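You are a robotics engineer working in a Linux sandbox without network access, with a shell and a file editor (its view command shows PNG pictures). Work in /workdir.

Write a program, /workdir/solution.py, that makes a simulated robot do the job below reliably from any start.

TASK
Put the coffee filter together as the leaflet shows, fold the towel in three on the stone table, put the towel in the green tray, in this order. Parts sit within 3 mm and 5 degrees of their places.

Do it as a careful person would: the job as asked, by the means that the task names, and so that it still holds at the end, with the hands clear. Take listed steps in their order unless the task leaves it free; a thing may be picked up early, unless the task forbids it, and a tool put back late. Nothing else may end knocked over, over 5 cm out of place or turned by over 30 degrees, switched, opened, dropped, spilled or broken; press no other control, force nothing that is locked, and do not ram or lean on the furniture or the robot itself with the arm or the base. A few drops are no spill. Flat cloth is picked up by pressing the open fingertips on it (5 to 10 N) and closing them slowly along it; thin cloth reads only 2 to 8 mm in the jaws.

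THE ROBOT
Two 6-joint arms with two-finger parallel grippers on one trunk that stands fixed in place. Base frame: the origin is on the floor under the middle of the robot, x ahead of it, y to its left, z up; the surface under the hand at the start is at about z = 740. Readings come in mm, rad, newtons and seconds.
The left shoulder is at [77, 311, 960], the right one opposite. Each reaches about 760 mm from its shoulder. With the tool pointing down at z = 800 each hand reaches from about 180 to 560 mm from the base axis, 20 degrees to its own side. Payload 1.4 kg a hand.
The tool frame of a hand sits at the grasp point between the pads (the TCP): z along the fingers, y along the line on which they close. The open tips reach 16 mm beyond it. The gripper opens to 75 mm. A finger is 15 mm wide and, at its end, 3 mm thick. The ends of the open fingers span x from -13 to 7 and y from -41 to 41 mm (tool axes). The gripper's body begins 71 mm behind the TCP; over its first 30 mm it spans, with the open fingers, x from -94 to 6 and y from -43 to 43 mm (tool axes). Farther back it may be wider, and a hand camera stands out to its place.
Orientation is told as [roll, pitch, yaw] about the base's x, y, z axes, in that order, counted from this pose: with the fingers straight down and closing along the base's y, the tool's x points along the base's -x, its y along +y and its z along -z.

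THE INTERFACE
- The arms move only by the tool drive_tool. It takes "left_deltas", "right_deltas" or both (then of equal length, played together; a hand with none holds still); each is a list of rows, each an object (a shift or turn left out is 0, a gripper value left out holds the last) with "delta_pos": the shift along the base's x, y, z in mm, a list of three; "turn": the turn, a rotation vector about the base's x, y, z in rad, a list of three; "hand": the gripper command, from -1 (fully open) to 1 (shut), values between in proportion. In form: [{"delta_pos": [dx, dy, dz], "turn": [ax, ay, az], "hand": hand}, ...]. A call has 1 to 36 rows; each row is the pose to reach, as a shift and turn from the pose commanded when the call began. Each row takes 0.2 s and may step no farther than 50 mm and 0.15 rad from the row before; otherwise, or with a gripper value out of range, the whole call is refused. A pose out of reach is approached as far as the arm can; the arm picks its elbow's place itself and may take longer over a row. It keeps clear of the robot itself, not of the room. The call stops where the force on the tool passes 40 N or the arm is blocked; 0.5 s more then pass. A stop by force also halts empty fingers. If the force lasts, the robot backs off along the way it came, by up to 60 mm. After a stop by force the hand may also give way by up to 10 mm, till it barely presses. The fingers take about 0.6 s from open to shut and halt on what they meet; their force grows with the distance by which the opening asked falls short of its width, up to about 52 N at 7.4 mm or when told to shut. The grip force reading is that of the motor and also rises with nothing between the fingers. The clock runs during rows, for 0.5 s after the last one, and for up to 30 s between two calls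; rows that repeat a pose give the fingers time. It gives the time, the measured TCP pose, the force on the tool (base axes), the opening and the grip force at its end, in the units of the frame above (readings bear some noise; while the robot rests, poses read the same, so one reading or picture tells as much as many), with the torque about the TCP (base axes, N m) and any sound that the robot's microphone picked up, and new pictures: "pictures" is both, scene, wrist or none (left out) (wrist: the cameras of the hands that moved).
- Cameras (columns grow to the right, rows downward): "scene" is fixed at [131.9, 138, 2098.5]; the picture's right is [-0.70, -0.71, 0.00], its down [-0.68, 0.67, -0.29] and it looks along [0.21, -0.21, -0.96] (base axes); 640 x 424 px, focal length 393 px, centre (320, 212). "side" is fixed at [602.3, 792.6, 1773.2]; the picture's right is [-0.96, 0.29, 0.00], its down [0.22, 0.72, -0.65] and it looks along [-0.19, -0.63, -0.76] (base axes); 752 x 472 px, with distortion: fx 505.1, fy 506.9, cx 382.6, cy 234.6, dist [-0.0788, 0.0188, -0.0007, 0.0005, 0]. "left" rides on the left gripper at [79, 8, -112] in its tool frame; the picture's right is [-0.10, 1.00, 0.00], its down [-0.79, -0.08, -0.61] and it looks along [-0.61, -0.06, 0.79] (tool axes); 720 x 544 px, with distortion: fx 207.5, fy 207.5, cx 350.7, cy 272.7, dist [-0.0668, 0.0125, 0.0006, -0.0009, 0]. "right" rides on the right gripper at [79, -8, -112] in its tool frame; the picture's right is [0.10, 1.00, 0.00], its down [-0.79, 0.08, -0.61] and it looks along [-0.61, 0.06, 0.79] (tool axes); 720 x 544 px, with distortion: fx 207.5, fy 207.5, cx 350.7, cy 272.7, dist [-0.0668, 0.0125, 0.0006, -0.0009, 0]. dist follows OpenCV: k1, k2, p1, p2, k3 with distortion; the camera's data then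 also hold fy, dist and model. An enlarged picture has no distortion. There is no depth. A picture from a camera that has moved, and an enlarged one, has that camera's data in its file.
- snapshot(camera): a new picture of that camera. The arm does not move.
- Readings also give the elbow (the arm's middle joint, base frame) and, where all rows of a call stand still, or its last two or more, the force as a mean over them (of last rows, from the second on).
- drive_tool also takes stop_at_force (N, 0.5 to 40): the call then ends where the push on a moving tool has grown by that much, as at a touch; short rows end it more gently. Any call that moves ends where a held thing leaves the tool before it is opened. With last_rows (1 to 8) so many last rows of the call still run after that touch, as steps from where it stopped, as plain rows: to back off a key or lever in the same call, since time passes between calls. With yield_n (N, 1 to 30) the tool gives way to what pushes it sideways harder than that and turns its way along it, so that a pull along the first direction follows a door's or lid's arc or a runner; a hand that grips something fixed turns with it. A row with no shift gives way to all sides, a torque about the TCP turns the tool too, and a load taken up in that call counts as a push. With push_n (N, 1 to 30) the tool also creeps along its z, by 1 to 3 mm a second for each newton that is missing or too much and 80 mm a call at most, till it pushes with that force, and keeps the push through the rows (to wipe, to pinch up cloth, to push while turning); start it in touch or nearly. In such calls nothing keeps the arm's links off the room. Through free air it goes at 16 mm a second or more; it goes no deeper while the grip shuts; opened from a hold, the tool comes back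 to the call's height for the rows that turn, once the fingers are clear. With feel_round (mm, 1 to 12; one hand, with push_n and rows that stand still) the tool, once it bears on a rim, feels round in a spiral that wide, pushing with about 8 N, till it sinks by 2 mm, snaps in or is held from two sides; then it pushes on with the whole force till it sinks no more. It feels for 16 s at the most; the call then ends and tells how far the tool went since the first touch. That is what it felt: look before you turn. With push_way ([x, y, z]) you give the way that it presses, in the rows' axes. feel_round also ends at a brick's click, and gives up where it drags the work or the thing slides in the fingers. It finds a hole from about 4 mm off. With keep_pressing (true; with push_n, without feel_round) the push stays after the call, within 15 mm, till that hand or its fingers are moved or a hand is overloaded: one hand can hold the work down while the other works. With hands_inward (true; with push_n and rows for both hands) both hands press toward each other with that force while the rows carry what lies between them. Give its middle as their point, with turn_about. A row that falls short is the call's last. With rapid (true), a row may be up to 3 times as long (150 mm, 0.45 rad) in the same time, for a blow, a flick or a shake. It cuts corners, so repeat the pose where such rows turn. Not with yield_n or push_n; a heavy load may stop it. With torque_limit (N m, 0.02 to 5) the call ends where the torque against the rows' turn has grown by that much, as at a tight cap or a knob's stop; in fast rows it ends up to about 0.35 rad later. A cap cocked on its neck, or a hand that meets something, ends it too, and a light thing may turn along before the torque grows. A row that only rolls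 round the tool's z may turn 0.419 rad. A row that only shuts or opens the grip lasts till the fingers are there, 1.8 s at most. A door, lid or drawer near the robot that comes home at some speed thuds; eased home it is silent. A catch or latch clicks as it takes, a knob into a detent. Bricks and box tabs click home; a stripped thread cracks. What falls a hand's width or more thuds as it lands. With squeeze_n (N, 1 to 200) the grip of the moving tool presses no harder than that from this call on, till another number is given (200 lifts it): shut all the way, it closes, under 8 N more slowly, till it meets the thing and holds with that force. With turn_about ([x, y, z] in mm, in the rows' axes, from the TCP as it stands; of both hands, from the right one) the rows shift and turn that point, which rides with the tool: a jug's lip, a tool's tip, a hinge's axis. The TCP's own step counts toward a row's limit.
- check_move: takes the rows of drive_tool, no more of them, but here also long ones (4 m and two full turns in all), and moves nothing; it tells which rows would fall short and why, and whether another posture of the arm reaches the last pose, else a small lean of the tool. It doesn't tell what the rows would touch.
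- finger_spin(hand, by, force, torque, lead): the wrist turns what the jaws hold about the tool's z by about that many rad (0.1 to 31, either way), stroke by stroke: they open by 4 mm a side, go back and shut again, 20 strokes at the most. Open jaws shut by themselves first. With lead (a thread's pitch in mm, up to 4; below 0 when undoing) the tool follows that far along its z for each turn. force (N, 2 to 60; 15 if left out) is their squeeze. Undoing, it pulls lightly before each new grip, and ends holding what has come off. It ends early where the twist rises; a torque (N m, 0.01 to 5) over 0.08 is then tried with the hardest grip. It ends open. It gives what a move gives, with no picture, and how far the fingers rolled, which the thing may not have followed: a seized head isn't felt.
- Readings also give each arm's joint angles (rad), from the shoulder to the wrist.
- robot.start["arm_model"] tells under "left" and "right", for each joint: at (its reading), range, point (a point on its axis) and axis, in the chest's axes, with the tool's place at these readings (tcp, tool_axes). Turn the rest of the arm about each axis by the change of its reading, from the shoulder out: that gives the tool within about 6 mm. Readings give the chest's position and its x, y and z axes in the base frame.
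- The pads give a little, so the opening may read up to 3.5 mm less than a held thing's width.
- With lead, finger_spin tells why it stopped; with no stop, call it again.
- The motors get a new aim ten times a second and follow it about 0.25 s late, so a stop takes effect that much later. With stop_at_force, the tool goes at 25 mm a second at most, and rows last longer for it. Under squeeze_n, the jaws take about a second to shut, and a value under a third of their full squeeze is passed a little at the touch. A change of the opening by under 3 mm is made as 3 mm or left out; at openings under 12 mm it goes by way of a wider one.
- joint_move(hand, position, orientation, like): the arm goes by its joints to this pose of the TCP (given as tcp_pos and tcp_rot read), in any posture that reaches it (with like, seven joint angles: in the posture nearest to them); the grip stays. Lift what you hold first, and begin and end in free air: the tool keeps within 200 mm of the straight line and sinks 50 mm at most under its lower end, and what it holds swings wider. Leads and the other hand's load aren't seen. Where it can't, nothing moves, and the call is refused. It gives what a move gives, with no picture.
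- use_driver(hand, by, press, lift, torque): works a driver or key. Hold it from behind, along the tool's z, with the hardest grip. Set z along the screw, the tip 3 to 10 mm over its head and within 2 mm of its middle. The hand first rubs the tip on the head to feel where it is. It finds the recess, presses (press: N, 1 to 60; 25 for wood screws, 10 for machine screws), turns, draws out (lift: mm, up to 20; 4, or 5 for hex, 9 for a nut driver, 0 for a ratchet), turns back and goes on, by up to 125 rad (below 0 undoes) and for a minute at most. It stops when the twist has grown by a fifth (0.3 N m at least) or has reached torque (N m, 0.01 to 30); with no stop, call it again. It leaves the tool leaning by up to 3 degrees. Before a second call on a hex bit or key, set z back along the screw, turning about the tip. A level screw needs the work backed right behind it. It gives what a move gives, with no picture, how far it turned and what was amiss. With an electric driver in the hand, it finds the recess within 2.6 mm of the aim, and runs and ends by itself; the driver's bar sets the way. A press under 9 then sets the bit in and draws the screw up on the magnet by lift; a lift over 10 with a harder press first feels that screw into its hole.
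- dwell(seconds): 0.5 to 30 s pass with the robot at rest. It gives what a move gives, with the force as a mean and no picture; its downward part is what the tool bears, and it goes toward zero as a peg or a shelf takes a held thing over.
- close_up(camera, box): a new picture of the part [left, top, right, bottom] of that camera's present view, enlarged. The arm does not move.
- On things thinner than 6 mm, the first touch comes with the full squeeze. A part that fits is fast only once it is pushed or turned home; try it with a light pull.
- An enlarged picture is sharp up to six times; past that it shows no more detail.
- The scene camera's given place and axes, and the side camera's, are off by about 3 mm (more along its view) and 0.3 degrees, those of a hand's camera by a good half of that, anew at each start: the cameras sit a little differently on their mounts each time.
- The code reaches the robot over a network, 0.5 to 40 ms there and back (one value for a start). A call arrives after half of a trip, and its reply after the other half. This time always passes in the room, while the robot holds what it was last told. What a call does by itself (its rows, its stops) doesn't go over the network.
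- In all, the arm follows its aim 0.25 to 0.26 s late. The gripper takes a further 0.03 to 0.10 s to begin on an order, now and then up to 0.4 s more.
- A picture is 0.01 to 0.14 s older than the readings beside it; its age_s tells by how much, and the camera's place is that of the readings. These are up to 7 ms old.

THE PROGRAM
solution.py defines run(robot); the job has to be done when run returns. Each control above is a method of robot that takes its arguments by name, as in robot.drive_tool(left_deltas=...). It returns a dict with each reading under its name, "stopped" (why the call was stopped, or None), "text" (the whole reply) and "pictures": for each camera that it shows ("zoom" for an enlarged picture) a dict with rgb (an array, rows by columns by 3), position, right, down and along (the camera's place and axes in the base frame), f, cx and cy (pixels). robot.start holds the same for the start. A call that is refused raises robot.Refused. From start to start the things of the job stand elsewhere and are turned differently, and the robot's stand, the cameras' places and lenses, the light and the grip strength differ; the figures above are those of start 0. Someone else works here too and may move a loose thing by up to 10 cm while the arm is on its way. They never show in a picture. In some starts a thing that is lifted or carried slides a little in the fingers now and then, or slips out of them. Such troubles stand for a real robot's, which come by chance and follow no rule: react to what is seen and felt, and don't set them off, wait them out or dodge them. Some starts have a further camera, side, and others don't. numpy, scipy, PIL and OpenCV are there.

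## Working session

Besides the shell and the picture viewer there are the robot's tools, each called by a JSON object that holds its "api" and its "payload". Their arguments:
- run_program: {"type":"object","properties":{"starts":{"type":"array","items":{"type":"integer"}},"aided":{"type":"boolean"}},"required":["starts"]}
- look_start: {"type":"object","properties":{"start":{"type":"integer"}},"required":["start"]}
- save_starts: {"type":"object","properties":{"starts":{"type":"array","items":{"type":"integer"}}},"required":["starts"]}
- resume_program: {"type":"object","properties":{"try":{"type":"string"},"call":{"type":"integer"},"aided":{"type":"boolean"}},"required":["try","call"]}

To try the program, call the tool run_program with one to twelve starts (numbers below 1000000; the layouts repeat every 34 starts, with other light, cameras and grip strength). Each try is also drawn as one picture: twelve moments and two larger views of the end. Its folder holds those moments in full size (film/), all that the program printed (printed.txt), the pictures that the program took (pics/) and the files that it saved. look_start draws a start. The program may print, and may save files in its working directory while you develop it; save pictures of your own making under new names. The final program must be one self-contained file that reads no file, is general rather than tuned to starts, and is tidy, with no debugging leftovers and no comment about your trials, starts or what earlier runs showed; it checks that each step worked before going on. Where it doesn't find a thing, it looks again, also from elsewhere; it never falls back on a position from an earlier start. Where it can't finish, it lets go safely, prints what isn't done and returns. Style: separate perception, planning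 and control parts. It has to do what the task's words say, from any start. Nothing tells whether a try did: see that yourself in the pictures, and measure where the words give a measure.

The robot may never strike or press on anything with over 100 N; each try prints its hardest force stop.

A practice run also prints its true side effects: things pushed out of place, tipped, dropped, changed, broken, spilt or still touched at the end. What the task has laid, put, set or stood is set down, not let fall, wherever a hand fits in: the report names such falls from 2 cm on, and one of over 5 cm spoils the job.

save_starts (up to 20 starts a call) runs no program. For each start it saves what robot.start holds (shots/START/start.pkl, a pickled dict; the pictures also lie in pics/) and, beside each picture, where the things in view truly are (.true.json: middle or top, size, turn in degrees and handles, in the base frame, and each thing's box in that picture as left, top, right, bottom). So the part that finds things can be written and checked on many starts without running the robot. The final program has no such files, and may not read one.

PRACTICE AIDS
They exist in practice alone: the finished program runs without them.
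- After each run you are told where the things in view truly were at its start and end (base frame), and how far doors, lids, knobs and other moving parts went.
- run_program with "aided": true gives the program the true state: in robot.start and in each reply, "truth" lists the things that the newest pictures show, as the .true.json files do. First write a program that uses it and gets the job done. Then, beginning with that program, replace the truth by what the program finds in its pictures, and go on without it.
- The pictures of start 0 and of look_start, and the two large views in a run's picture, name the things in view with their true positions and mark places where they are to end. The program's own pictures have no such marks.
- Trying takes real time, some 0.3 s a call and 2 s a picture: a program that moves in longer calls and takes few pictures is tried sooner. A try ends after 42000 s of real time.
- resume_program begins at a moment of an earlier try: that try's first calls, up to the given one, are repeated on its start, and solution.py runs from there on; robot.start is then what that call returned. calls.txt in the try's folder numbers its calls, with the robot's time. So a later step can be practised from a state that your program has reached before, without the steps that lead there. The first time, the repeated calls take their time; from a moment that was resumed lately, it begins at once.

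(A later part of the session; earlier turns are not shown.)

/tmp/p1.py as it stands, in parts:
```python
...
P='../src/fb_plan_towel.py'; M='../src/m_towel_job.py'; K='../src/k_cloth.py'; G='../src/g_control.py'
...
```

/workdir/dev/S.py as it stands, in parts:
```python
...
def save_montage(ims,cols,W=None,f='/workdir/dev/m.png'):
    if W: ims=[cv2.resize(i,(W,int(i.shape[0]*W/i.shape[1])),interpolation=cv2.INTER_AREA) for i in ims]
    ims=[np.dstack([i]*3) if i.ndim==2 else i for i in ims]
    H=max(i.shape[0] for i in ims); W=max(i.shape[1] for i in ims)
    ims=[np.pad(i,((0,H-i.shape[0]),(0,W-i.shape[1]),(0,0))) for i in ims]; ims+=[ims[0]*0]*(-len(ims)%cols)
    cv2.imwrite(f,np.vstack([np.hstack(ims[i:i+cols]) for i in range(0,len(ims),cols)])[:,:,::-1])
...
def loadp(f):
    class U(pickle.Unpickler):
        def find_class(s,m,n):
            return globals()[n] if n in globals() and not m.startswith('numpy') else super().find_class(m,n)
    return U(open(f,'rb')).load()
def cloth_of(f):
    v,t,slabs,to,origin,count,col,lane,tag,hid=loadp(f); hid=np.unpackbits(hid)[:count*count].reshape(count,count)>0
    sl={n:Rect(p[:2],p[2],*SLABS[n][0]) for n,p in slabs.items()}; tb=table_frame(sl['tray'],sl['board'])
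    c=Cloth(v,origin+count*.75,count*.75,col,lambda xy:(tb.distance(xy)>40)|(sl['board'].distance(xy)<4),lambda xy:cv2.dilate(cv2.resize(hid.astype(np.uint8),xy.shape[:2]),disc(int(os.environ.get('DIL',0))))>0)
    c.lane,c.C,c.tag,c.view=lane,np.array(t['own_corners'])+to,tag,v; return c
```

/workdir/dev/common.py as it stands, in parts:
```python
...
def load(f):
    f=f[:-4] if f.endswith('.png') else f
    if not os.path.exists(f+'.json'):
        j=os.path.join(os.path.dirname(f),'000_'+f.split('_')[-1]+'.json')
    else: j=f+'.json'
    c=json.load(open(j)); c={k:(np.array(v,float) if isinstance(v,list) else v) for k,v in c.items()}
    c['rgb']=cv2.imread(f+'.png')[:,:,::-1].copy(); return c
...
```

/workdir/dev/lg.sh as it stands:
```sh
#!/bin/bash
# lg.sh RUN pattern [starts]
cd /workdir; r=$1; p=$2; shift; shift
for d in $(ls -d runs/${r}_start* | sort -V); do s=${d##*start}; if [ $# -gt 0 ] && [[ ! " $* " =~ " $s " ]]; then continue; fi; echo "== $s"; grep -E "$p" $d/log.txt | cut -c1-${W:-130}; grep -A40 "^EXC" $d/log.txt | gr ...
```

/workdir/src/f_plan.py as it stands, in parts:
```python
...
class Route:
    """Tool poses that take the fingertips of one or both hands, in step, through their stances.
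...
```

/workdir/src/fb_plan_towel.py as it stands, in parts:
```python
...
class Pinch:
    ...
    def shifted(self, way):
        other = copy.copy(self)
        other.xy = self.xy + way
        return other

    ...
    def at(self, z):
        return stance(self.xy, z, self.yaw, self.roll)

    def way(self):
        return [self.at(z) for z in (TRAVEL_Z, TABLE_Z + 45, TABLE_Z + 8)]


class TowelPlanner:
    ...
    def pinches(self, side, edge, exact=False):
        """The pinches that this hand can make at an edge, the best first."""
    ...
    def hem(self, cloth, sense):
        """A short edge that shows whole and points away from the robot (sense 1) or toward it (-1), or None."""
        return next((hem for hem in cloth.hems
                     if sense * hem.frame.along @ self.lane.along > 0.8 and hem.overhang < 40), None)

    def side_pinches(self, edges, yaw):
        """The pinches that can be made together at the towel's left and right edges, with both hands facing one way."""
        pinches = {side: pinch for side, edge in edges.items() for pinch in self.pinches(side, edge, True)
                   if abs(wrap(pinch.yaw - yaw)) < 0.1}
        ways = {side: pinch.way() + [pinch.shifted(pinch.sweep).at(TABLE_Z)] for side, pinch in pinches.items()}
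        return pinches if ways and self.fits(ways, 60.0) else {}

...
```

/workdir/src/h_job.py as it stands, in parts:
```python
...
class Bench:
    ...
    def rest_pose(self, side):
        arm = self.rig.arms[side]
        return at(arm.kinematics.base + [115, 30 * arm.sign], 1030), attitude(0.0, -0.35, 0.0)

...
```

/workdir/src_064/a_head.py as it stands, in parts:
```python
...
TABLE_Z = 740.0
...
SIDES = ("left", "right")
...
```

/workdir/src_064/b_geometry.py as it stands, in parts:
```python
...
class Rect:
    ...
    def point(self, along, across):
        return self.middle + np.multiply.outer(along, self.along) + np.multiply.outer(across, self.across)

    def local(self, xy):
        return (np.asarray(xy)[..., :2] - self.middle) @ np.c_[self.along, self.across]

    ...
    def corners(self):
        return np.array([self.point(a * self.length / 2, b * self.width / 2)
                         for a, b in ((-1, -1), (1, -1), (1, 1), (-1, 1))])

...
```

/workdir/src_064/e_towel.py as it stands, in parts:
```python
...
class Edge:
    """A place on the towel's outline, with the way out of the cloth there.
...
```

```bash
cd /workdir/dev; python3 t91.py; cat cv.py; grep -n "def reaches" -A14 ../src/g_control.py; cat ../runs/068_start270/printed.txt | head -5; python3 - <<'EOF'
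import json,glob
for s in (14,32):
    th={}
    for f in glob.glob(f'/workdir/shots/{s}/pics/*.true.json'):
        for t in json.load(open(f))['things']: th[t['name']]=t
    for n,t in th.items(): print(s,n,{k:v for k,v in t.items() if k not in ('name','box')})
EOF
```

```text
068_start270/trouble_655.pkl [ 520. -180.] 0.5 table [ 401.4 -363.9] -0.8441349584138562 board [643.41  12.47]
   0.35 (50, (480, -200), -43, 59, 9, (110, 150))
   0.35 (50, (520, -180), -32, 86, 20, (110, 150))
   0.35 (60, (500, -200), -30, 70, 23, (120, 160))
   0.35 (60, (520, -200), -17, 80, 33, (130, 160))
   0.5 (50, (540, -140), -18, 65, 0, (110, 150))
   0.5 (60, (480, -180), -28, 72, 1, (120, 160))
   0.5 (60, (520, -160), -16, 93, 13, (120, 160))
   0.5 (70, (440, -220), -25, 17, 4, (130, 170))
   0.65 (60, (440, -200), -5, 37, 0, (120, 160))
   0.65 (60, (520, -140), 2, 101, 9, (120, 160))
   0.65 (60, (540, -120), 0, 72, 7, (120, 160))
   0.65 (70, (480, -180), 5, 75, 12, (130, 170))
   0.8 (60, (440, -200), 12, 47, 2, (120, 160))
   0.8 (60, (460, -180), 10, 75, 1, (120, 160))
   0.8 (70, (480, -180), 23, 89, 14, (130, 170))
   0.8 (70, (500, -160), 22, 117, 12, (130, 170))
068_start116/trouble_457.pkl [ 460. -180.] 0.0 table [ 268.27 -328.13] -0.839438619952522 board [585.38  43.66]
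   0.2 (-30, (440, -140), -24, 74, 7, (10, 70))
   0.2 (-20, (460, -160), 3, 74, 7, (40, 80))
   0.2 (-10, (440, -160), -9, 88, 21, (30, 90))
   0.2 (0, (480, -180), 32, 73, 7, (70, 100))
   0.35 (-30, (440, -120), -14, 77, 10, (20, 70))
   0.35 (-10, (440, -140), 0, 91, 24, (40, 90))
   0.35 (-10, (460, -140), 13, 77, 10, (50, 90))
   0.35 (10, (440, -160), 15, 105, 38, (60, 110))
   0.5 (-60, (440, -60), -29, 54, 1, (-10, 40))
   0.5 (-50, (440, -80), -14, 68, 5, (10, 50))
   0.5 (-30, (440, -100), 0, 82, 16, (30, 70))
   0.5 (-20, (460, -100), 13, 68, 2, (40, 80))
   0.65 (-50, (440, -60), 5, 75, 12, (10, 50))
   0.65 (-30, (440, -80), 19, 88, 27, (30, 70))
   0.65 (-30, (460, -60), 18, 60, 2, (20, 70))
   0.65 (-20, (440, -100), 34, 102, 39, (40, 80))
   0.8 (-50, (440, -40), 9, 73, 0, (10, 50))
   0.8 (-40, (440, -60), 24, 87, 15, (20, 60))
   0.8 (-30, (440, -80), 38, 101, 29, (30, 70))
   0.8 (-30, (460, -60), 37, 73, 13, (30, 70))
from S import *
K=2.0
def Pm(p): return (int((400-p[1])/K),int((950-p[0])/K))
def base_map(s):
    v=View(start(s%34)['pictures']['scene'])
    x,y=np.mgrid[950:-200:-K,400:-950:-K]; px=v.project(np.c_[x.ravel(),y.ravel(),0*x.ravel()+740]).reshape(*x.shape,2).astype(np.float32)
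    return np.clip(cv2.remap(v.rgb,px[...,0],px[...,1],cv2.INTER_LINEAR)*1.0,0,255).astype(np.uint8),np.stack([x,y],-1)
def poly(im,r,c,t=1): cv2.polylines(im,[np.array([Pm(p) for p in r.corners()])],True,c,t)
def corner_bench(s,run='059',shift=None):
    B,n,T=loadp(f'/workdir/runs/{run}_start{s}/ck_cal.pkl'); rig=B.rig; rig.is_clear=lambda p:True
    def post(): bd=B.slab('board'); B.posts=[(*min((bd.point(a,0) for a in(-112,112)),key=lambda p:p[0]),28.,892.)]
    post(); P=TowelPlanner(B.room,rig); g=board_aside(B.room)
    B.slabs['board']=np.r_[g.middle if shift is None else B.slab('board').middle+shift*B.table.across,g.angle]; post()
    return B,TowelPlanner(B.room,rig)
32:    def reaches(self, position, axes, margin=0.08):
33-        """For each pose, whether all joints keep this margin to the ends of their ranges."""
34-        q = self.kinematics.inverse(position, axes) - self.errors.values[:6]
35-        low, high = self.kinematics.limits.T
36-        bent = q[..., 2] > self.kinematics.straight_elbow + 0.2 + 2.5 * margin
37-        return bent & np.all((q > low + margin) & (q < high - margin), axis=-1)
38-
39-    def angles_for(self, position, axes):
40-        """The true joint angles for a pose, with the fingers leaning outward where only that reaches."""
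41-        hinge = at(-left_of(heading(self.kinematics.bearing(position))), 0)
42-        choices = Rotation.from_rotvec(np.arange(0.0, 1.0, 0.02)[:, None] * hinge).as_matrix() @ axes
43-        good = self.reaches(position, choices, 0.0)
44-        if not good.any():
45-            raise Failure(f"the {self.side} hand cannot reach {np.round(position).tolist()}")
46-        return self.kinematics.inverse(position, choices[good.argmax()])
14 plain filter cup {'centre': [322.0, -41.0, 777.0], 'size': [56.0, 56.0, 58.0], 'yaw': 1.0, 'tilt': 0, 'foot_top_z': [748.0, 806.0]}
14 pierced filter chamber {'centre': [556.0, -161.0, 782.0], 'size': [56.0, 55.0, 68.0], 'yaw': -131.0, 'tilt': 0, 'foot_top_z': [748.0, 816.0]}
14 filter plunger {'centre': [375.0, 34.0, 773.0], 'size': [46.0, 46.0, 50.0], 'yaw': 134.0, 'tilt': 0, 'foot_top_z': [748.0, 798.0]}
14 filter lid {'centre': [451.0, -129.0, 761.0], 'size': [56.0, 56.0, 26.0], 'yaw': 45.0, 'tilt': 0, 'foot_top_z': [748.0, 774.0]}
14 towel {'centre': [319.0, -360.0, 762.0], 'corners': [[357.0, -266.0, 751.0], [235.0, -445.0, 743.0], [254.0, -459.0, 747.0], [438.0, -299.0, 741.0]], 'top_z': 800.0, 'own_corners': [[338.0, -398.0, 741.0], [236.0, -412.0, 741.0], [274.0, -429.0, 776.0], [438.0, -299.0, 741.0]], 'lies_open': 0.21}
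14 stone table {'top': [350.0, -421.0, 740.0], 'size': [1190.0, 780.0], 'yaw': -135.0}
14 towel tray {'top': [35.0, -461.0, 744.0], 'size': [174.0, 334.0], 'yaw': -134.0}
14 green tray {'centre': [35.0, -461.0, 751.0], 'size': [180.0, 340.0, 22.0], 'yaw': -134.0, 'tilt': 0, 'foot_top_z': [740.0, 762.0]}
14 coffee filter board {'centre': [426.0, -105.0, 744.0], 'size': [130.0, 300.0, 8.0], 'yaw': -135.0, 'tilt': 0, 'foot_top_z': [740.0, 748.0]}
32 plain filter cup {'centre': [718.0, -186.0, 775.0], 'size': [56.0, 56.0, 58.0], 'yaw': 18.0, 'tilt': 15, 'foot_top_z': [738.0, 813.0]}
32 pierced filter chamber {'centre': [506.0, -131.0, 782.0], 'size': [56.0, 55.0, 68.0], 'yaw': 25.0, 'tilt': 0, 'foot_top_z': [748.0, 816.0]}
32 filter plunger {'centre': [444.0, -28.0, 770.0], 'size': [46.0, 46.0, 50.0], 'yaw': 42.0, 'tilt': 15, 'foot_top_z': [740.0, 800.0]}
32 filter lid {'centre': [596.0, -161.0, 761.0], 'size': [56.0, 56.0, 26.0], 'yaw': 41.0, 'tilt': 0, 'foot_top_z': [748.0, 774.0]}
32 towel {'centre': [334.0, -346.0, 768.0], 'corners': [[279.0, -297.0, 741.0], [300.0, -464.0, 750.0], [349.0, -438.0, 757.0], [375.0, -250.0, 741.0]], 'top_z': 818.0, 'own_corners': [[361.0, -383.0, 741.0], [281.0, -419.0, 741.0], [308.0, -426.0, 763.0], [321.0, -259.0, 791.0]], 'lies_open': 0.17}
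32 stone table {'top': [456.0, -456.0, 740.0], 'size': [1190.0, 780.0], 'yaw': -135.0}
32 towel tray {'top': [141.0, -505.0, 744.0], 'size': [174.0, 334.0], 'yaw': -123.0}
32 green tray {'centre': [141.0, -505.0, 751.0], 'size': [180.0, 340.0, 22.0], 'yaw': -123.0, 'tilt': 0, 'foot_top_z': [740.0, 762.0]}
```

```bash
cd /workdir/dev; ls ../runs/068_start270/film | head -20; ls ../runs/068_start270 | grep -v -E '^(top|look|hang|ck_|trouble)' ; python3 - <<'EOF'
from S import *
fs=sorted(glob.glob('/workdir/runs/068_start270/film/*'))
ims=[cv2.imread(f)[...,::-1] for f in fs[-3:]]+[cv2.imread('/workdir/shots/32/pics/000_scene.png')[...,::-1]]
save_montage(ims,2,800)
EOF
```

```text
00_0s.png
01_222s.png
02_681s.png
03_1318s.png
04_1630s.png
05_1991s.png
06_2293s.png
07_2452s.png
08_2608s.png
09_2847s.png
10_3075s.png
11_3200s.png
cal.pkl
calls.txt
film
film.png
k_268.pkl
log.txt
ly_326.pkl
ly_420.pkl
p_053.jpg
p_056.jpg
p_059.jpg
p_062.jpg
p_065.jpg
p_068.jpg
p_072.jpg
p_076.jpg
p_087.jpg
p_090.jpg
p_104.jpg
p_108.jpg
p_117.jpg
p_131.jpg
p_135.jpg
p_149.jpg
p_155.jpg
p_166.jpg
p_171.jpg
p_180.jpg
p_197.jpg
p_202.jpg
p_206.jpg
p_221.jpg
p_225.jpg
p_234.jpg
p_243.jpg
p_252.jpg
p_260.jpg
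p_265.jpg
p_272.jpg
p_290.jpg
p_299.jpg
p_302.jpg
p_305.jpg
p_308.jpg
p_311.jpg
p_338.jpg
p_341.jpg
p_345.jpg
p_356.jpg
p_362.jpg
p_373.jpg
p_378.jpg
p_387.jpg
p_393.jpg
p_396.jpg
p_399.jpg
p_402.jpg
p_405.jpg
p_432.jpg
p_435.jpg
p_439.jpg
p_448.jpg
p_452.jpg
p_457.jpg
p_460.jpg
p_471.jpg
p_476.jpg
pics
printed.txt
solution.py
```

View /workdir/dev/m.png

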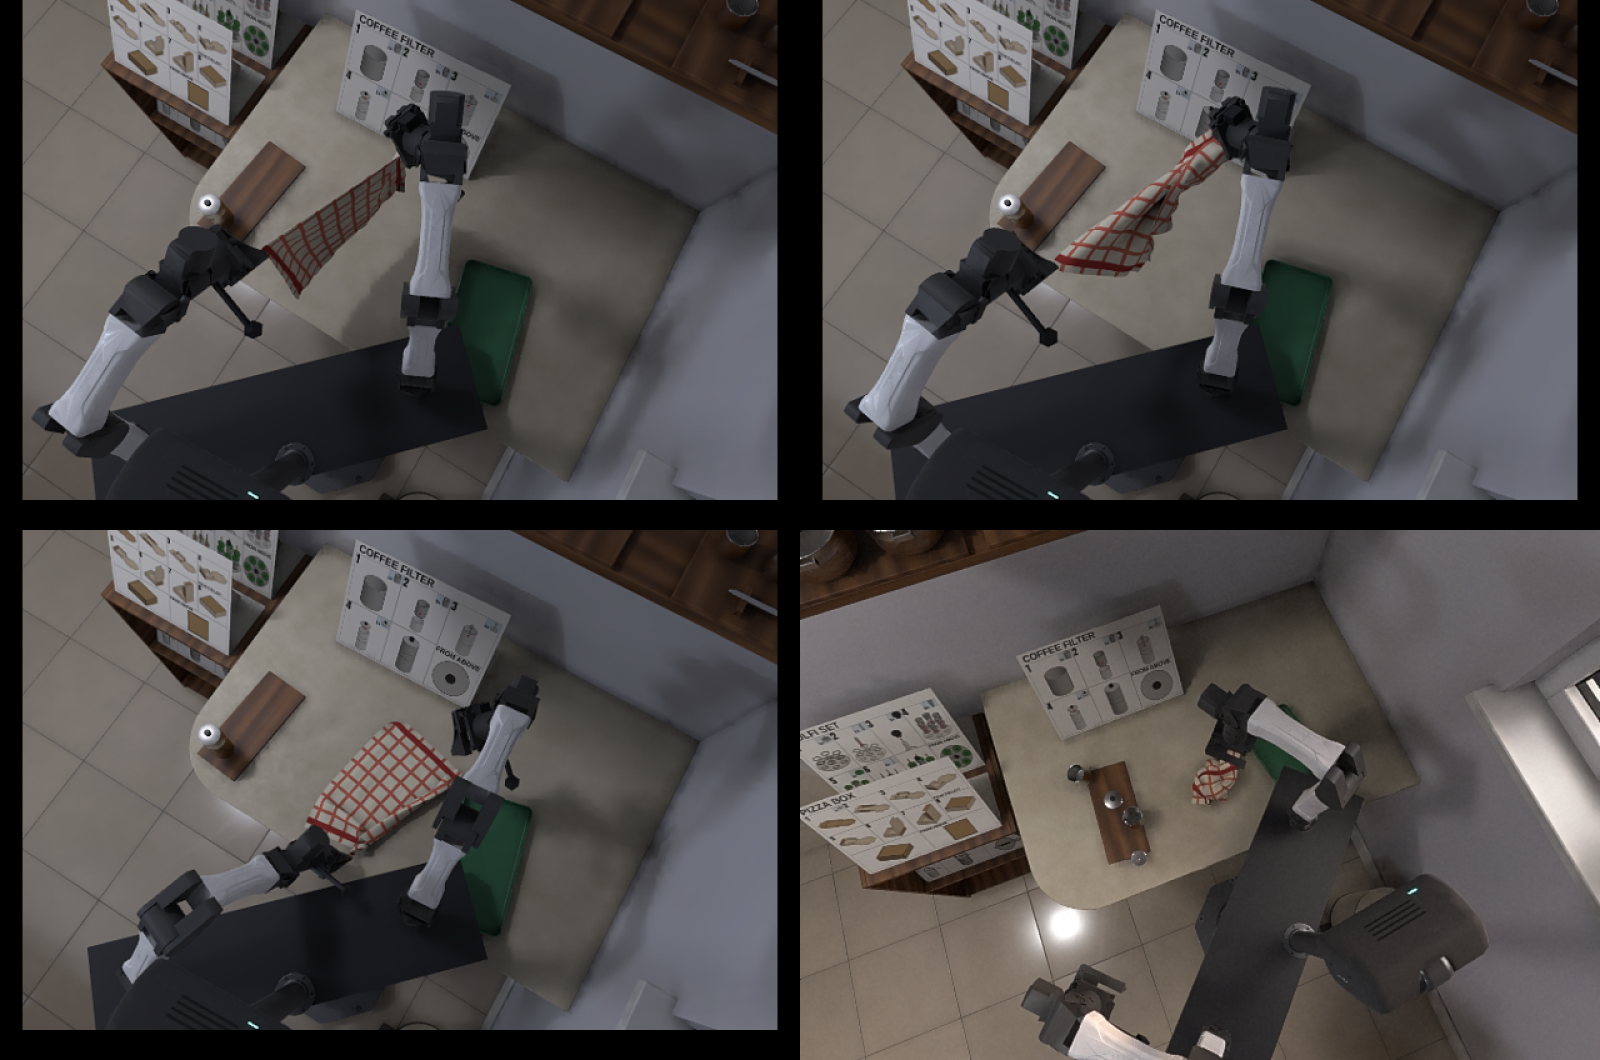

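```bash
cd /workdir/dev; cat > t93.py <<'EOF'
from S import *
J=loadp('/workdir/runs/068_start270/trouble_655.pkl'); P=J.planner; B=J.bench; rig=J.rig; rig.is_clear=lambda p:True
for s,a in rig.arms.items(): a.aim=B.rest_pose(s)
L=P.lane; print(L.middle,L.angle)
for layers in (1,3):
  for along in (20,-20,-60,-100,-150,-200):
    row=[]
    for side,sg in zip(SIDES,(1,-1)):
        ok=[]
        for a in range(20,260,20):
            e=Edge(L.point(along,sg*a),sg*L.across,55.,.9*(layers==1),-L.along,layers)
            p=P.side_pinches({side:e},L.angle); ok.append('#' if p else '.' if P.pinches(side,e,True) else ' ')
            if p: roll=p[side].roll
        row.append(''.join(ok)+' %.2f'%roll)
    print(layers,along,row)
for f in sorted(glob.glob('/workdir/runs/068_start270/look_*.pkl'),key=lambda f:int(f.split('_')[-1][:-4])):
    if loadp(f)[8][:4] not in('surv','look','fold'): continue
    c=cloth_of(f); h=P.hem(c,1)
    if h: print(f[-12:],c.tag,L.local(h.frame.middle),'ang %.2f'%h.frame.angle,{s:L.local(e.point) for s,e in h.corners.items()},list(P.side_pinches(h.corners,h.frame.angle)),h.flaw)
EOF
python3 t93.py; W=170 ./lg.sh 068 '^(TROUBLE|SPREAD|HANG|PINCH|WIPE)' 270 | head -120
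```

```text
[ 520. -180.] 0.5
1 20 ['     .###    -0.06', '############ 0.06']
1 -20 ['     .###    -0.06', '############ 0.06']
1 -60 ['     ..##    -0.06', '############ 0.06']
1 -100 ['     ...     0.06', '############ 0.06']
1 -150 ['     ...     0.06', '############ 0.06']
1 -200 ['     ..      0.06', '############ 0.06']
3 20 ['   .#####    -0.22', '##########   0.22']
3 -20 ['   .#####    -0.22', '###########  0.22']
3 -60 ['   .####     -0.22', '###########  0.22']
3 -100 ['   ..###     -0.22', '###########  0.22']
3 -150 ['   ...#      -0.22', '############ 0.22']
3 -200 ['   ...#      -0.22', '############ 0.22']
look_614.pkl surv [-20.18  -8.27] ang 0.53 {'right': array([ -38.41, -153.01]), 'left': array([-46.62, 130.76])} [] 0.0
look_617.pkl look [-20.16  -8.52] ang 0.53 {'right': array([ -38.12, -153.57]), 'left': array([-47.13, 130.54])} [] 0.0
== 270
PINCH #532 right flat V- b76 w36 op 2.4 tilt 0.10 err [ 1.2 10.3  5.9]
HANG #537 est 394 true 398 {'right': (3, 100, 2.4)}
PINCH #544 left tip V- b36 w48 op 2.4 tilt 0.11 err [-1.7  0.3 -0.1]
SPREAD #550 314 323 {'left': (1, 57, 2.4), 'right': (3, 100, 2.7)} [(308, 2.0), (328, 4.2)] hang 139 of 325
PINCH #561 left flat V- b43 w36 op 2.1 tilt 0.13 err [2.7 1.  0.7]
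SPREAD #575 195 407 {'left': (0, 25, 1.8), 'right': (3, 111, 3.0)} [(397, 2.8), (412, 9.1)] hang 223 of 410
PINCH #588 right flat V- b54 w36 op 2.1 tilt 0.09 err [-4.1 -2.5  2.5]
SPREAD #596 195 252 {'left': (0, 25, 1.8), 'right': (1, 17, 1.8)} [(237, -0.0), (257, 4.2)] hang 356 of 407
WIPE #610 turn_back [1.8, 1.8] span 256 hem before 252 after 270 z [8 4]
PINCH #621 right flat V- b47 w36 op 2.1 tilt 0.10 err [-1.9 -2.5  2.2]
HANG #626 est 468 true 443 {'right': (2, 22, 2.4)}
PINCH #634 left tip V- b42 w48 op 3.6 tilt 0.44 err [ 7.  -8.7  5.4]
SPREAD #642 370 420 {'left': (0, 17, 3.3), 'right': (2, 20, 2.4)} [(410, 0.5), (425, 2.1)] hang 213 of 283
PINCH #653 right end V- b58 w48 op 0.0 tilt 0.11 err [-2.4  6.1  3.3]
TROUBLE #655 there is no clear way for the hands run>from_both_hands>change_hold>take>pinch>carry
PINCH #670 right tip V- b23 w62 op 6.9 tilt 0.09 err [-1.3 -0.1  3.6]
HANG #675 est 0 true 399 {'right': (2, 26, 2.4)}
PINCH #685 left tip V- b35 w62 op 3.3 tilt 0.39 err [-3.5 -2.4  0.2]
TROUBLE #685 None 
PINCH #699 right tip V- b37 w48 op 2.7 tilt 0.12 err [0.2 2.2 2.5]
HANG #704 est 468 true 428 {'right': (2, 4, 2.4)}
PINCH #712 left tip V- b30 w62 op 2.7 tilt 0.48 err [ 7.3 -0.9  1.1]
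SPREAD #719 370 424 {'left': (0, 40, 2.7), 'right': (2, 3, 2.7)} [(412, -0.2), (429, 2.0)] hang 177 of 282
PINCH #730 right end V- b53 w48 op 6.3 tilt 0.14 err [ 3.3 -0.9  1.4]
SPREAD #739 195 300 {'left': (0, 43, 2.7), 'right': (3, 7, 2.7)} [(288, 0.1), (305, 3.8)] hang 223 of 409
SPREAD #745 300 282 {'left': (0, 42, 2.7), 'right': (3, 6, 2.7)} [] hang 211 of 403
PINCH #761 right flat V- b46 w36 op 2.4 tilt 0.10 err [-0.1  8.1  1.2]
SPREAD #770 195 308 {'left': (0, 43, 2.7), 'right': (2, 12, 2.1)} [(290, -0.3), (313, 3.4)] hang 203 of 406
PINCH #781 left flat V- b47 w36 op 1.8 tilt 0.43 err [6.5 6.2 1.9]
SPREAD #791 195 327 {'left': (1, 18, 1.8), 'right': (2, 10, 2.1)} [(313, -0.9), (332, 3.3)] hang 268 of 406
PINCH #803 left flat V- b50 w36 op 2.7 tilt 0.17 err [1.4 5.1 0.3]
SPREAD #814 195 358 {'left': (0, 26, 2.7), 'right': (2, 10, 2.1)} [(334, -0.9), (363, 3.2)] hang 227 of 401
TROUBLE #826 None 
PINCH #840 right tip V- b38 w48 op 0.3 tilt 0.07 err [-8.6 -7.4 23.9]
PINCH #846 right tip V- b55 w50 op 0.0 tilt 0.23 err [-13.8  -0.6  20.5]
PINCH #859 right tip V- b33 w62 op 2.7 tilt 0.08 err [-2.1  1.5  3.6]
HANG #864 est 0 true 386 {'right': (2, 18, 2.7)}
PINCH #874 left flat V- b53 w36 op 2.7 tilt 0.34 err [7.6 1.6 0.5]
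TROUBLE #874 None 
PINCH #887 right tip V- b36 w48 op 3.3 tilt 0.13 err [1.4 0.8 3.2]
HANG #892 est 448 true 416 {'left': (3, 422, 0.6), 'right': (2, 12, 3.0)}
PINCH #899 left tip V- b28 w62 op 2.7 tilt 0.41 err [ 0.4 -2.   2.4]
SPREAD #907 368 425 {'left': (0, 24, 3.0), 'right': (2, 15, 3.0)} [(412, 1.1), (430, 0.7)] hang 176 of 284
PINCH #920 right end V- b50 w48 op 2.1 tilt 0.12 err [-1.6  1.7  2.4]
SPREAD #926 195 205 {'left': (0, 28, 3.0), 'right': (1, 35, 2.1)} [(198, 1.8), (210, 3.4)] hang 359 of 409
PINCH #939 right flat V- b46 w36 op 2.1 tilt 0.11 err [-1.1 -1.7  1.7]
SPREAD #954 195 425 {'left': (0, 27, 3.0), 'right': (2, 22, 2.1)} [(407, -1.0), (430, 3.5)] hang 158 of 401
PINCH #965 right end V- b52 w48 op 3.0 tilt 0.14 err [ 5.6 -1.7  1.7]
SPREAD #974 195 302 {'left': (0, 27, 3.0), 'right': (3, 10, 2.7)} [(288, 0.6), (307, 4.4)] hang 216 of 408
PINCH #988 right end V- b40 w48 op 3.9 tilt 0.13 err [ 1.8 -3.3  2.4]
SPREAD #1003 195 417 {'left': (0, 26, 3.0), 'right': (2, 23, 3.3)} [(400, -0.3), (422, 6.4)] hang 79 of 405
TROUBLE #1013 None 
PINCH #1027 right tip V- b28 w62 op 3.3 tilt 0.11 err [ 0.9 -0.9  1.6]
HANG #1032 est 418 true 420 {'right': (2, 42, 3.3)}
PINCH #1038 left tip V- b29 w62 op 3.3 tilt 0.71 err [2.8 1.  4.4]
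SPREAD #1046 338 400 {'left': (0, 20, 2.4), 'right': (2, 37, 3.3)} [(384, -0.1), (405, 4.1)] hang 191 of 303
PINCH #1058 right end V- b65 w48 op 0.0 tilt 0.09 err [-0.5 -5.   2.1]
PINCH #1064 right tip V- b55 w50 op 2.7 tilt 0.23 err [ 1.3 -2.4  2.5]
SPREAD #1069 195 201 {'left': (0, 21, 2.4), 'right': (1, 27, 3.0)} [(184, 0.9), (206, 3.5)] hang 319 of 407
PINCH #1082 right flat V- b47 w36 op 5.7 tilt 0.11 err [ 1.1 -5.4  3.1]
SPREAD #1091 195 286 {'left': (0, 22, 2.4), 'right': (2, 13, 1.8)} [(265, -0.6), (291, 3.2)] hang 226 of 405
PINCH #1102 right end V- b47 w48 op 12.9 tilt 0.12 err [3.3 1.9 2.7]
TROUBLE #1105 None 
PINCH #1120 right tip V- b37 w48 op 2.7 tilt 0.13 err [3.  1.4 2.9]
HANG #1125 est 457 true 427 {'right': (2, 25, 2.7)}
PINCH #1133 left tip V- b22 w62 op 3.0 tilt 0.37 err [ 3.4 -2.2  0.1]
SPREAD #1140 370 420 {'left': (0, 33, 3.0), 'right': (2, 23, 2.4)} [(407, 2.4), (425, 4.2)] hang 154 of 285
PINCH #1151 right end V- b48 w48 op 2.7 tilt 0.13 err [-0.6 -3.3  1.7]
SPREAD #1160 195 291 {'left': (0, 37, 2.7), 'right': (3, 20, 3.0)} [(284, 0.7), (296, 6.8)] hang 231 of 411
PINCH #1171 right end V- b40 w48 op 2.7 tilt 0.11 err [-0.6  0.3  2.2]
SPREAD #1182 195 356 {'left': (0, 34, 2.7), 'right': (2, 17, 2.4)} [(337, 2.4), (361, 3.2)] hang 148 of 402
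PINCH #1193 left flat V- b54 w36 op 0.0 tilt 0.46 err [1.8 7.2 1.4]
PINCH #1197 left flat V- b54 w36 op 1.8 tilt 0.47 err [7.8 6.1 3.7]
SPREAD #1208 195 336 {'left': (1, 18, 1.8), 'right': (2, 19, 2.7)} [(331, 1.4), (341, 7.2)] hang 263 of 408
PINCH #1220 right end V- b49 w48 op 0.0 tilt 0.10 err [-2.5  6.8  1.7]
PINCH #1226 right tip V- b55 w50 op 4.8 tilt 0.26 err [ 1.9 12.4  4. ]
SPREAD #1240 195 422 {'left': (1, 17, 1.8), 'right': (3, 9, 3.9)} [(405, -1.0), (427, 4.9)] hang 198 of 405
PINCH #1251 right flat V- b46 w36 op 2.4 tilt 0.09 err [-3.  -6.9  2.2]
SPREAD #1260 195 259 {'left': (1, 17, 1.8), 'right': (0, 18, 2.4)} [(255, 1.1), (264, 8.6)] hang 346 of 413
PINCH #1271 left end V- b40 w48 op 3.3 tilt 0.69 err [  7.3 -12.5   4.5]
SPREAD #1284 195 394 {'left': (2, 18, 3.3), 'right': (0, 20, 2.4)} [(379, -0.9), (399, 5.1)] hang 183 of 406
PINCH #1295 right flat V- b41 w36 op 0.0 tilt 0.11 err [3.7 9.  2.8]
PINCH #1300 right flat V- b41 w36 op 0.0 tilt 0.11 err [4.2 7.3 2. ]
TROUBLE #1303 None 
PINCH #1318 right tip V- b18 w62 op 4.2 tilt 0.11 err [ 2.3 -1.3  1.3]
HANG #1323 est 429 true 404 {'right': (0, 48, 3.6)}
PINCH #1330 left tip V- b53 w48 op 3.3 tilt 0.38 err [ 7.3 -5.8  4.3]
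SPREAD #1337 349 373 {'left': (2, 8, 3.3), 'right': (0, 47, 3.9)} [(362, 1.5), (378, 8.5)] hang 196 of 298
PINCH #1349 right end V- b53 w48 op 2.7 tilt 0.11 err [1.1 0.4 1.1]
SPREAD #1360 195 337 {'left': (2, 9, 3.3), 'right': (1, 13, 3.0)} [(329, 1.4), (342, 6.9)] hang 228 of 408
PINCH #1371 right flat V- b47 w36 op 1.8 tilt 0.11 err [0.9 9.6 2. ]
SPREAD #1385 195 415 {'left': (2, 8, 3.3), 'right': (0, 23, 1.8)} [(401, 0.4), (420, 7.9)] hang 93 of 409
HANG #1397 est 456 true 460 {'right': (0, 23, 1.8)}
PINCH #1404 left tip V- b37 w48 op 3.3 tilt 0.37 err [ 3.9 -6.6  2.8]
SPREAD #1411 370 424 {'left': (2, 42, 3.0), 'right': (0, 20, 1.8)} [(411, -0.1), (429, 4.2)] hang 196 of 284
PINCH #1422 right end V- b64 w48 op 0.0 tilt 0.11 err [3.6 7.1 2.4]
PINCH #1428 right tip V- b55 w50 op 2.4 tilt 0.22 err [-1.9  4.7  3.9]
SPREAD #1439 195 328 {'left': (2, 33, 3.0), 'right': (1, 27, 2.1)} [(321, 1.4), (333, 10.9)] hang 226 of 416
PINCH #1450 right flat V- b49 w36 op 1.8 tilt 0.10 err [0.7 6.3 1.4]
SPREAD #1464 195 419 {'left': (2, 37, 3.0), 'right': (0, 19, 1.8)} [(405, -0.6), (424, 5.7)] hang 124 of 406
PINCH #1475 right end V- b51 w48 op 2.4 tilt 0.12 err [ 0.6 -3.   2.9]
SPREAD #1484 195 308 {'left': (2, 34, 2.7), 'right': (1, 58, 2.4)} [(286, -1.3), (313, 3.9)] hang 156 of 405
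HANG #1496 est 405 true 368 {'left': (0, 360, 0.6), 'right': (1, 54, 2.4)}
PINCH #1504 left tip V- b45 w48 op 12.0 tilt 0.28 err [  2.5 -10.1   3.3]
SPREAD #1509 325 329 {'left': (2, 66, 11.7), 'right': (1, 58, 3.3)} [(320, -0.6), (334, 4.1)] hang 163 of 316
PINCH #1520 right flat V- b46 w36 op 2.1 tilt 0.11 err [0.  6.8 0.9]
SPREAD #1534 195 416 {'left': (2, 66, 10.5), 'right': (0, 22, 1.8)} [(402, 0.6), (421, 4.3)] hang 195 of 404
PINCH #1546 right flat V- b54 w36 op 5.1 tilt 0.14 err [4.7 3.6 5.2]
SPREAD #1557 195 347 {'left': (2, 61, 10.5), 'right': (1, 22, 2.1)} [(333, -1.2), (352, 4.6)] hang 230 of 406
PINCH #1568 right flat V- b52 w36 op 2.1 tilt 0.12 err [2.2 7.4 2.1]
SPREAD #1579 195 353 {'left': (2, 44, 10.5), 'right': (0, 12, 1.8)} [(338, -0.7), (358, 3.4)] hang 172 of 405
PINCH #1590 right end V- b44 w48 op 4.2 tilt 0.13 err [ 2.  -3.6  2.9]
SPREAD #1599 195 307 {'left': (2, 39, 10.5), 'right': (1, 25, 3.6)} [(291, 0.1), (312, 3.5)] hang 191 of 405
HANG #1611 est 403 true 400 {'right': (1, 20, 3.6)}
PINCH #1619 left tip V- b53 w48 op 2.1 tilt 0.72 err [15.4 -7.3  4.5]
SPREAD #1628 323 425 {'left': (3, 12, 2.1), 'right': (1, 26, 3.9)} [(412, 0.1), (430, 2.3)] hang 176 of 315
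TROUBLE #1637 None 
PINCH #1650 right flat V- b51 w36 op 2.7 tilt 0.11 err [0.1 4.2 3.5]
HANG #1655 est 412 true 436 {'right': (0, 12, 2.4)}
```

```bash
cd /workdir/dev; cat > t94.py <<'EOF'
from S import *
J=loadp('/workdir/runs/068_start270/trouble_655.pkl'); P=J.planner; B=J.bench; rig=J.rig; rig.is_clear=lambda p:True
for s,a in rig.arms.items(): a.aim=B.rest_pose(s)
L=P.lane
for along in (-40,-150):
  for a in (120,140,160,180):
    e=Edge(L.point(along,a),L.across,55.,.9,-L.along,1)
    for p in P.pinches('left',e,True):
        if abs(p.yaw-L.angle)<.1:
            w=p.way()+[p.at(TABLE_Z),p.shifted(p.sweep).at(TABLE_Z)]
            print(along,a,L.local(p.xy),[(round(r.lack),round(r.tilts['left'][-1],2)) for r in (Route(P.room,P.arms,{'left':[x]},np.inf) for x in w)],Route(P.room,P.arms,{'left':w[:1]},60.).lack)
EOF
python3 t94.py
```

```text
-40 120 [-38.9 110. ] [(103, np.float64(0.1)), (0, np.float64(0.45)), (0, np.float64(0.35)), (0, np.float64(0.35)), (3, np.float64(0.55))] 103.0
-40 140 [-34.5 130. ] [(0, np.float64(1.0)), (0, np.float64(0.15)), (0, np.float64(0.1)), (0, np.float64(0.1)), (0, np.float64(0.3))] 0.0
-40 160 [-34.5 150. ] [(0, np.float64(0.6)), (0, np.float64(0.1)), (0, np.float64(0.1)), (0, np.float64(0.1)), (0, np.float64(0.1))] 0.0
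-40 180 [-34.5 170. ] [(0, np.float64(0.3)), (0, np.float64(0.1)), (0, np.float64(0.1)), (0, np.float64(0.1)), (0, np.float64(0.1))] 0.0
-150 120 [-144.5  110. ] [(103, np.float64(0.1)), (0, np.float64(0.1)), (0, np.float64(0.1)), (0, np.float64(0.1)), (103, np.float64(0.1))] 103.0
-150 140 [-144.5  130. ] [(103, np.float64(0.1)), (0, np.float64(0.1)), (0, np.float64(0.1)), (0, np.float64(0.1)), (0, np.float64(0.1))] 103.0
-150 160 [-144.5  150. ] [(103, np.float64(0.1)), (0, np.float64(0.1)), (0, np.float64(0.1)), (0, np.float64(0.1)), (0, np.float64(0.1))] 103.0
```

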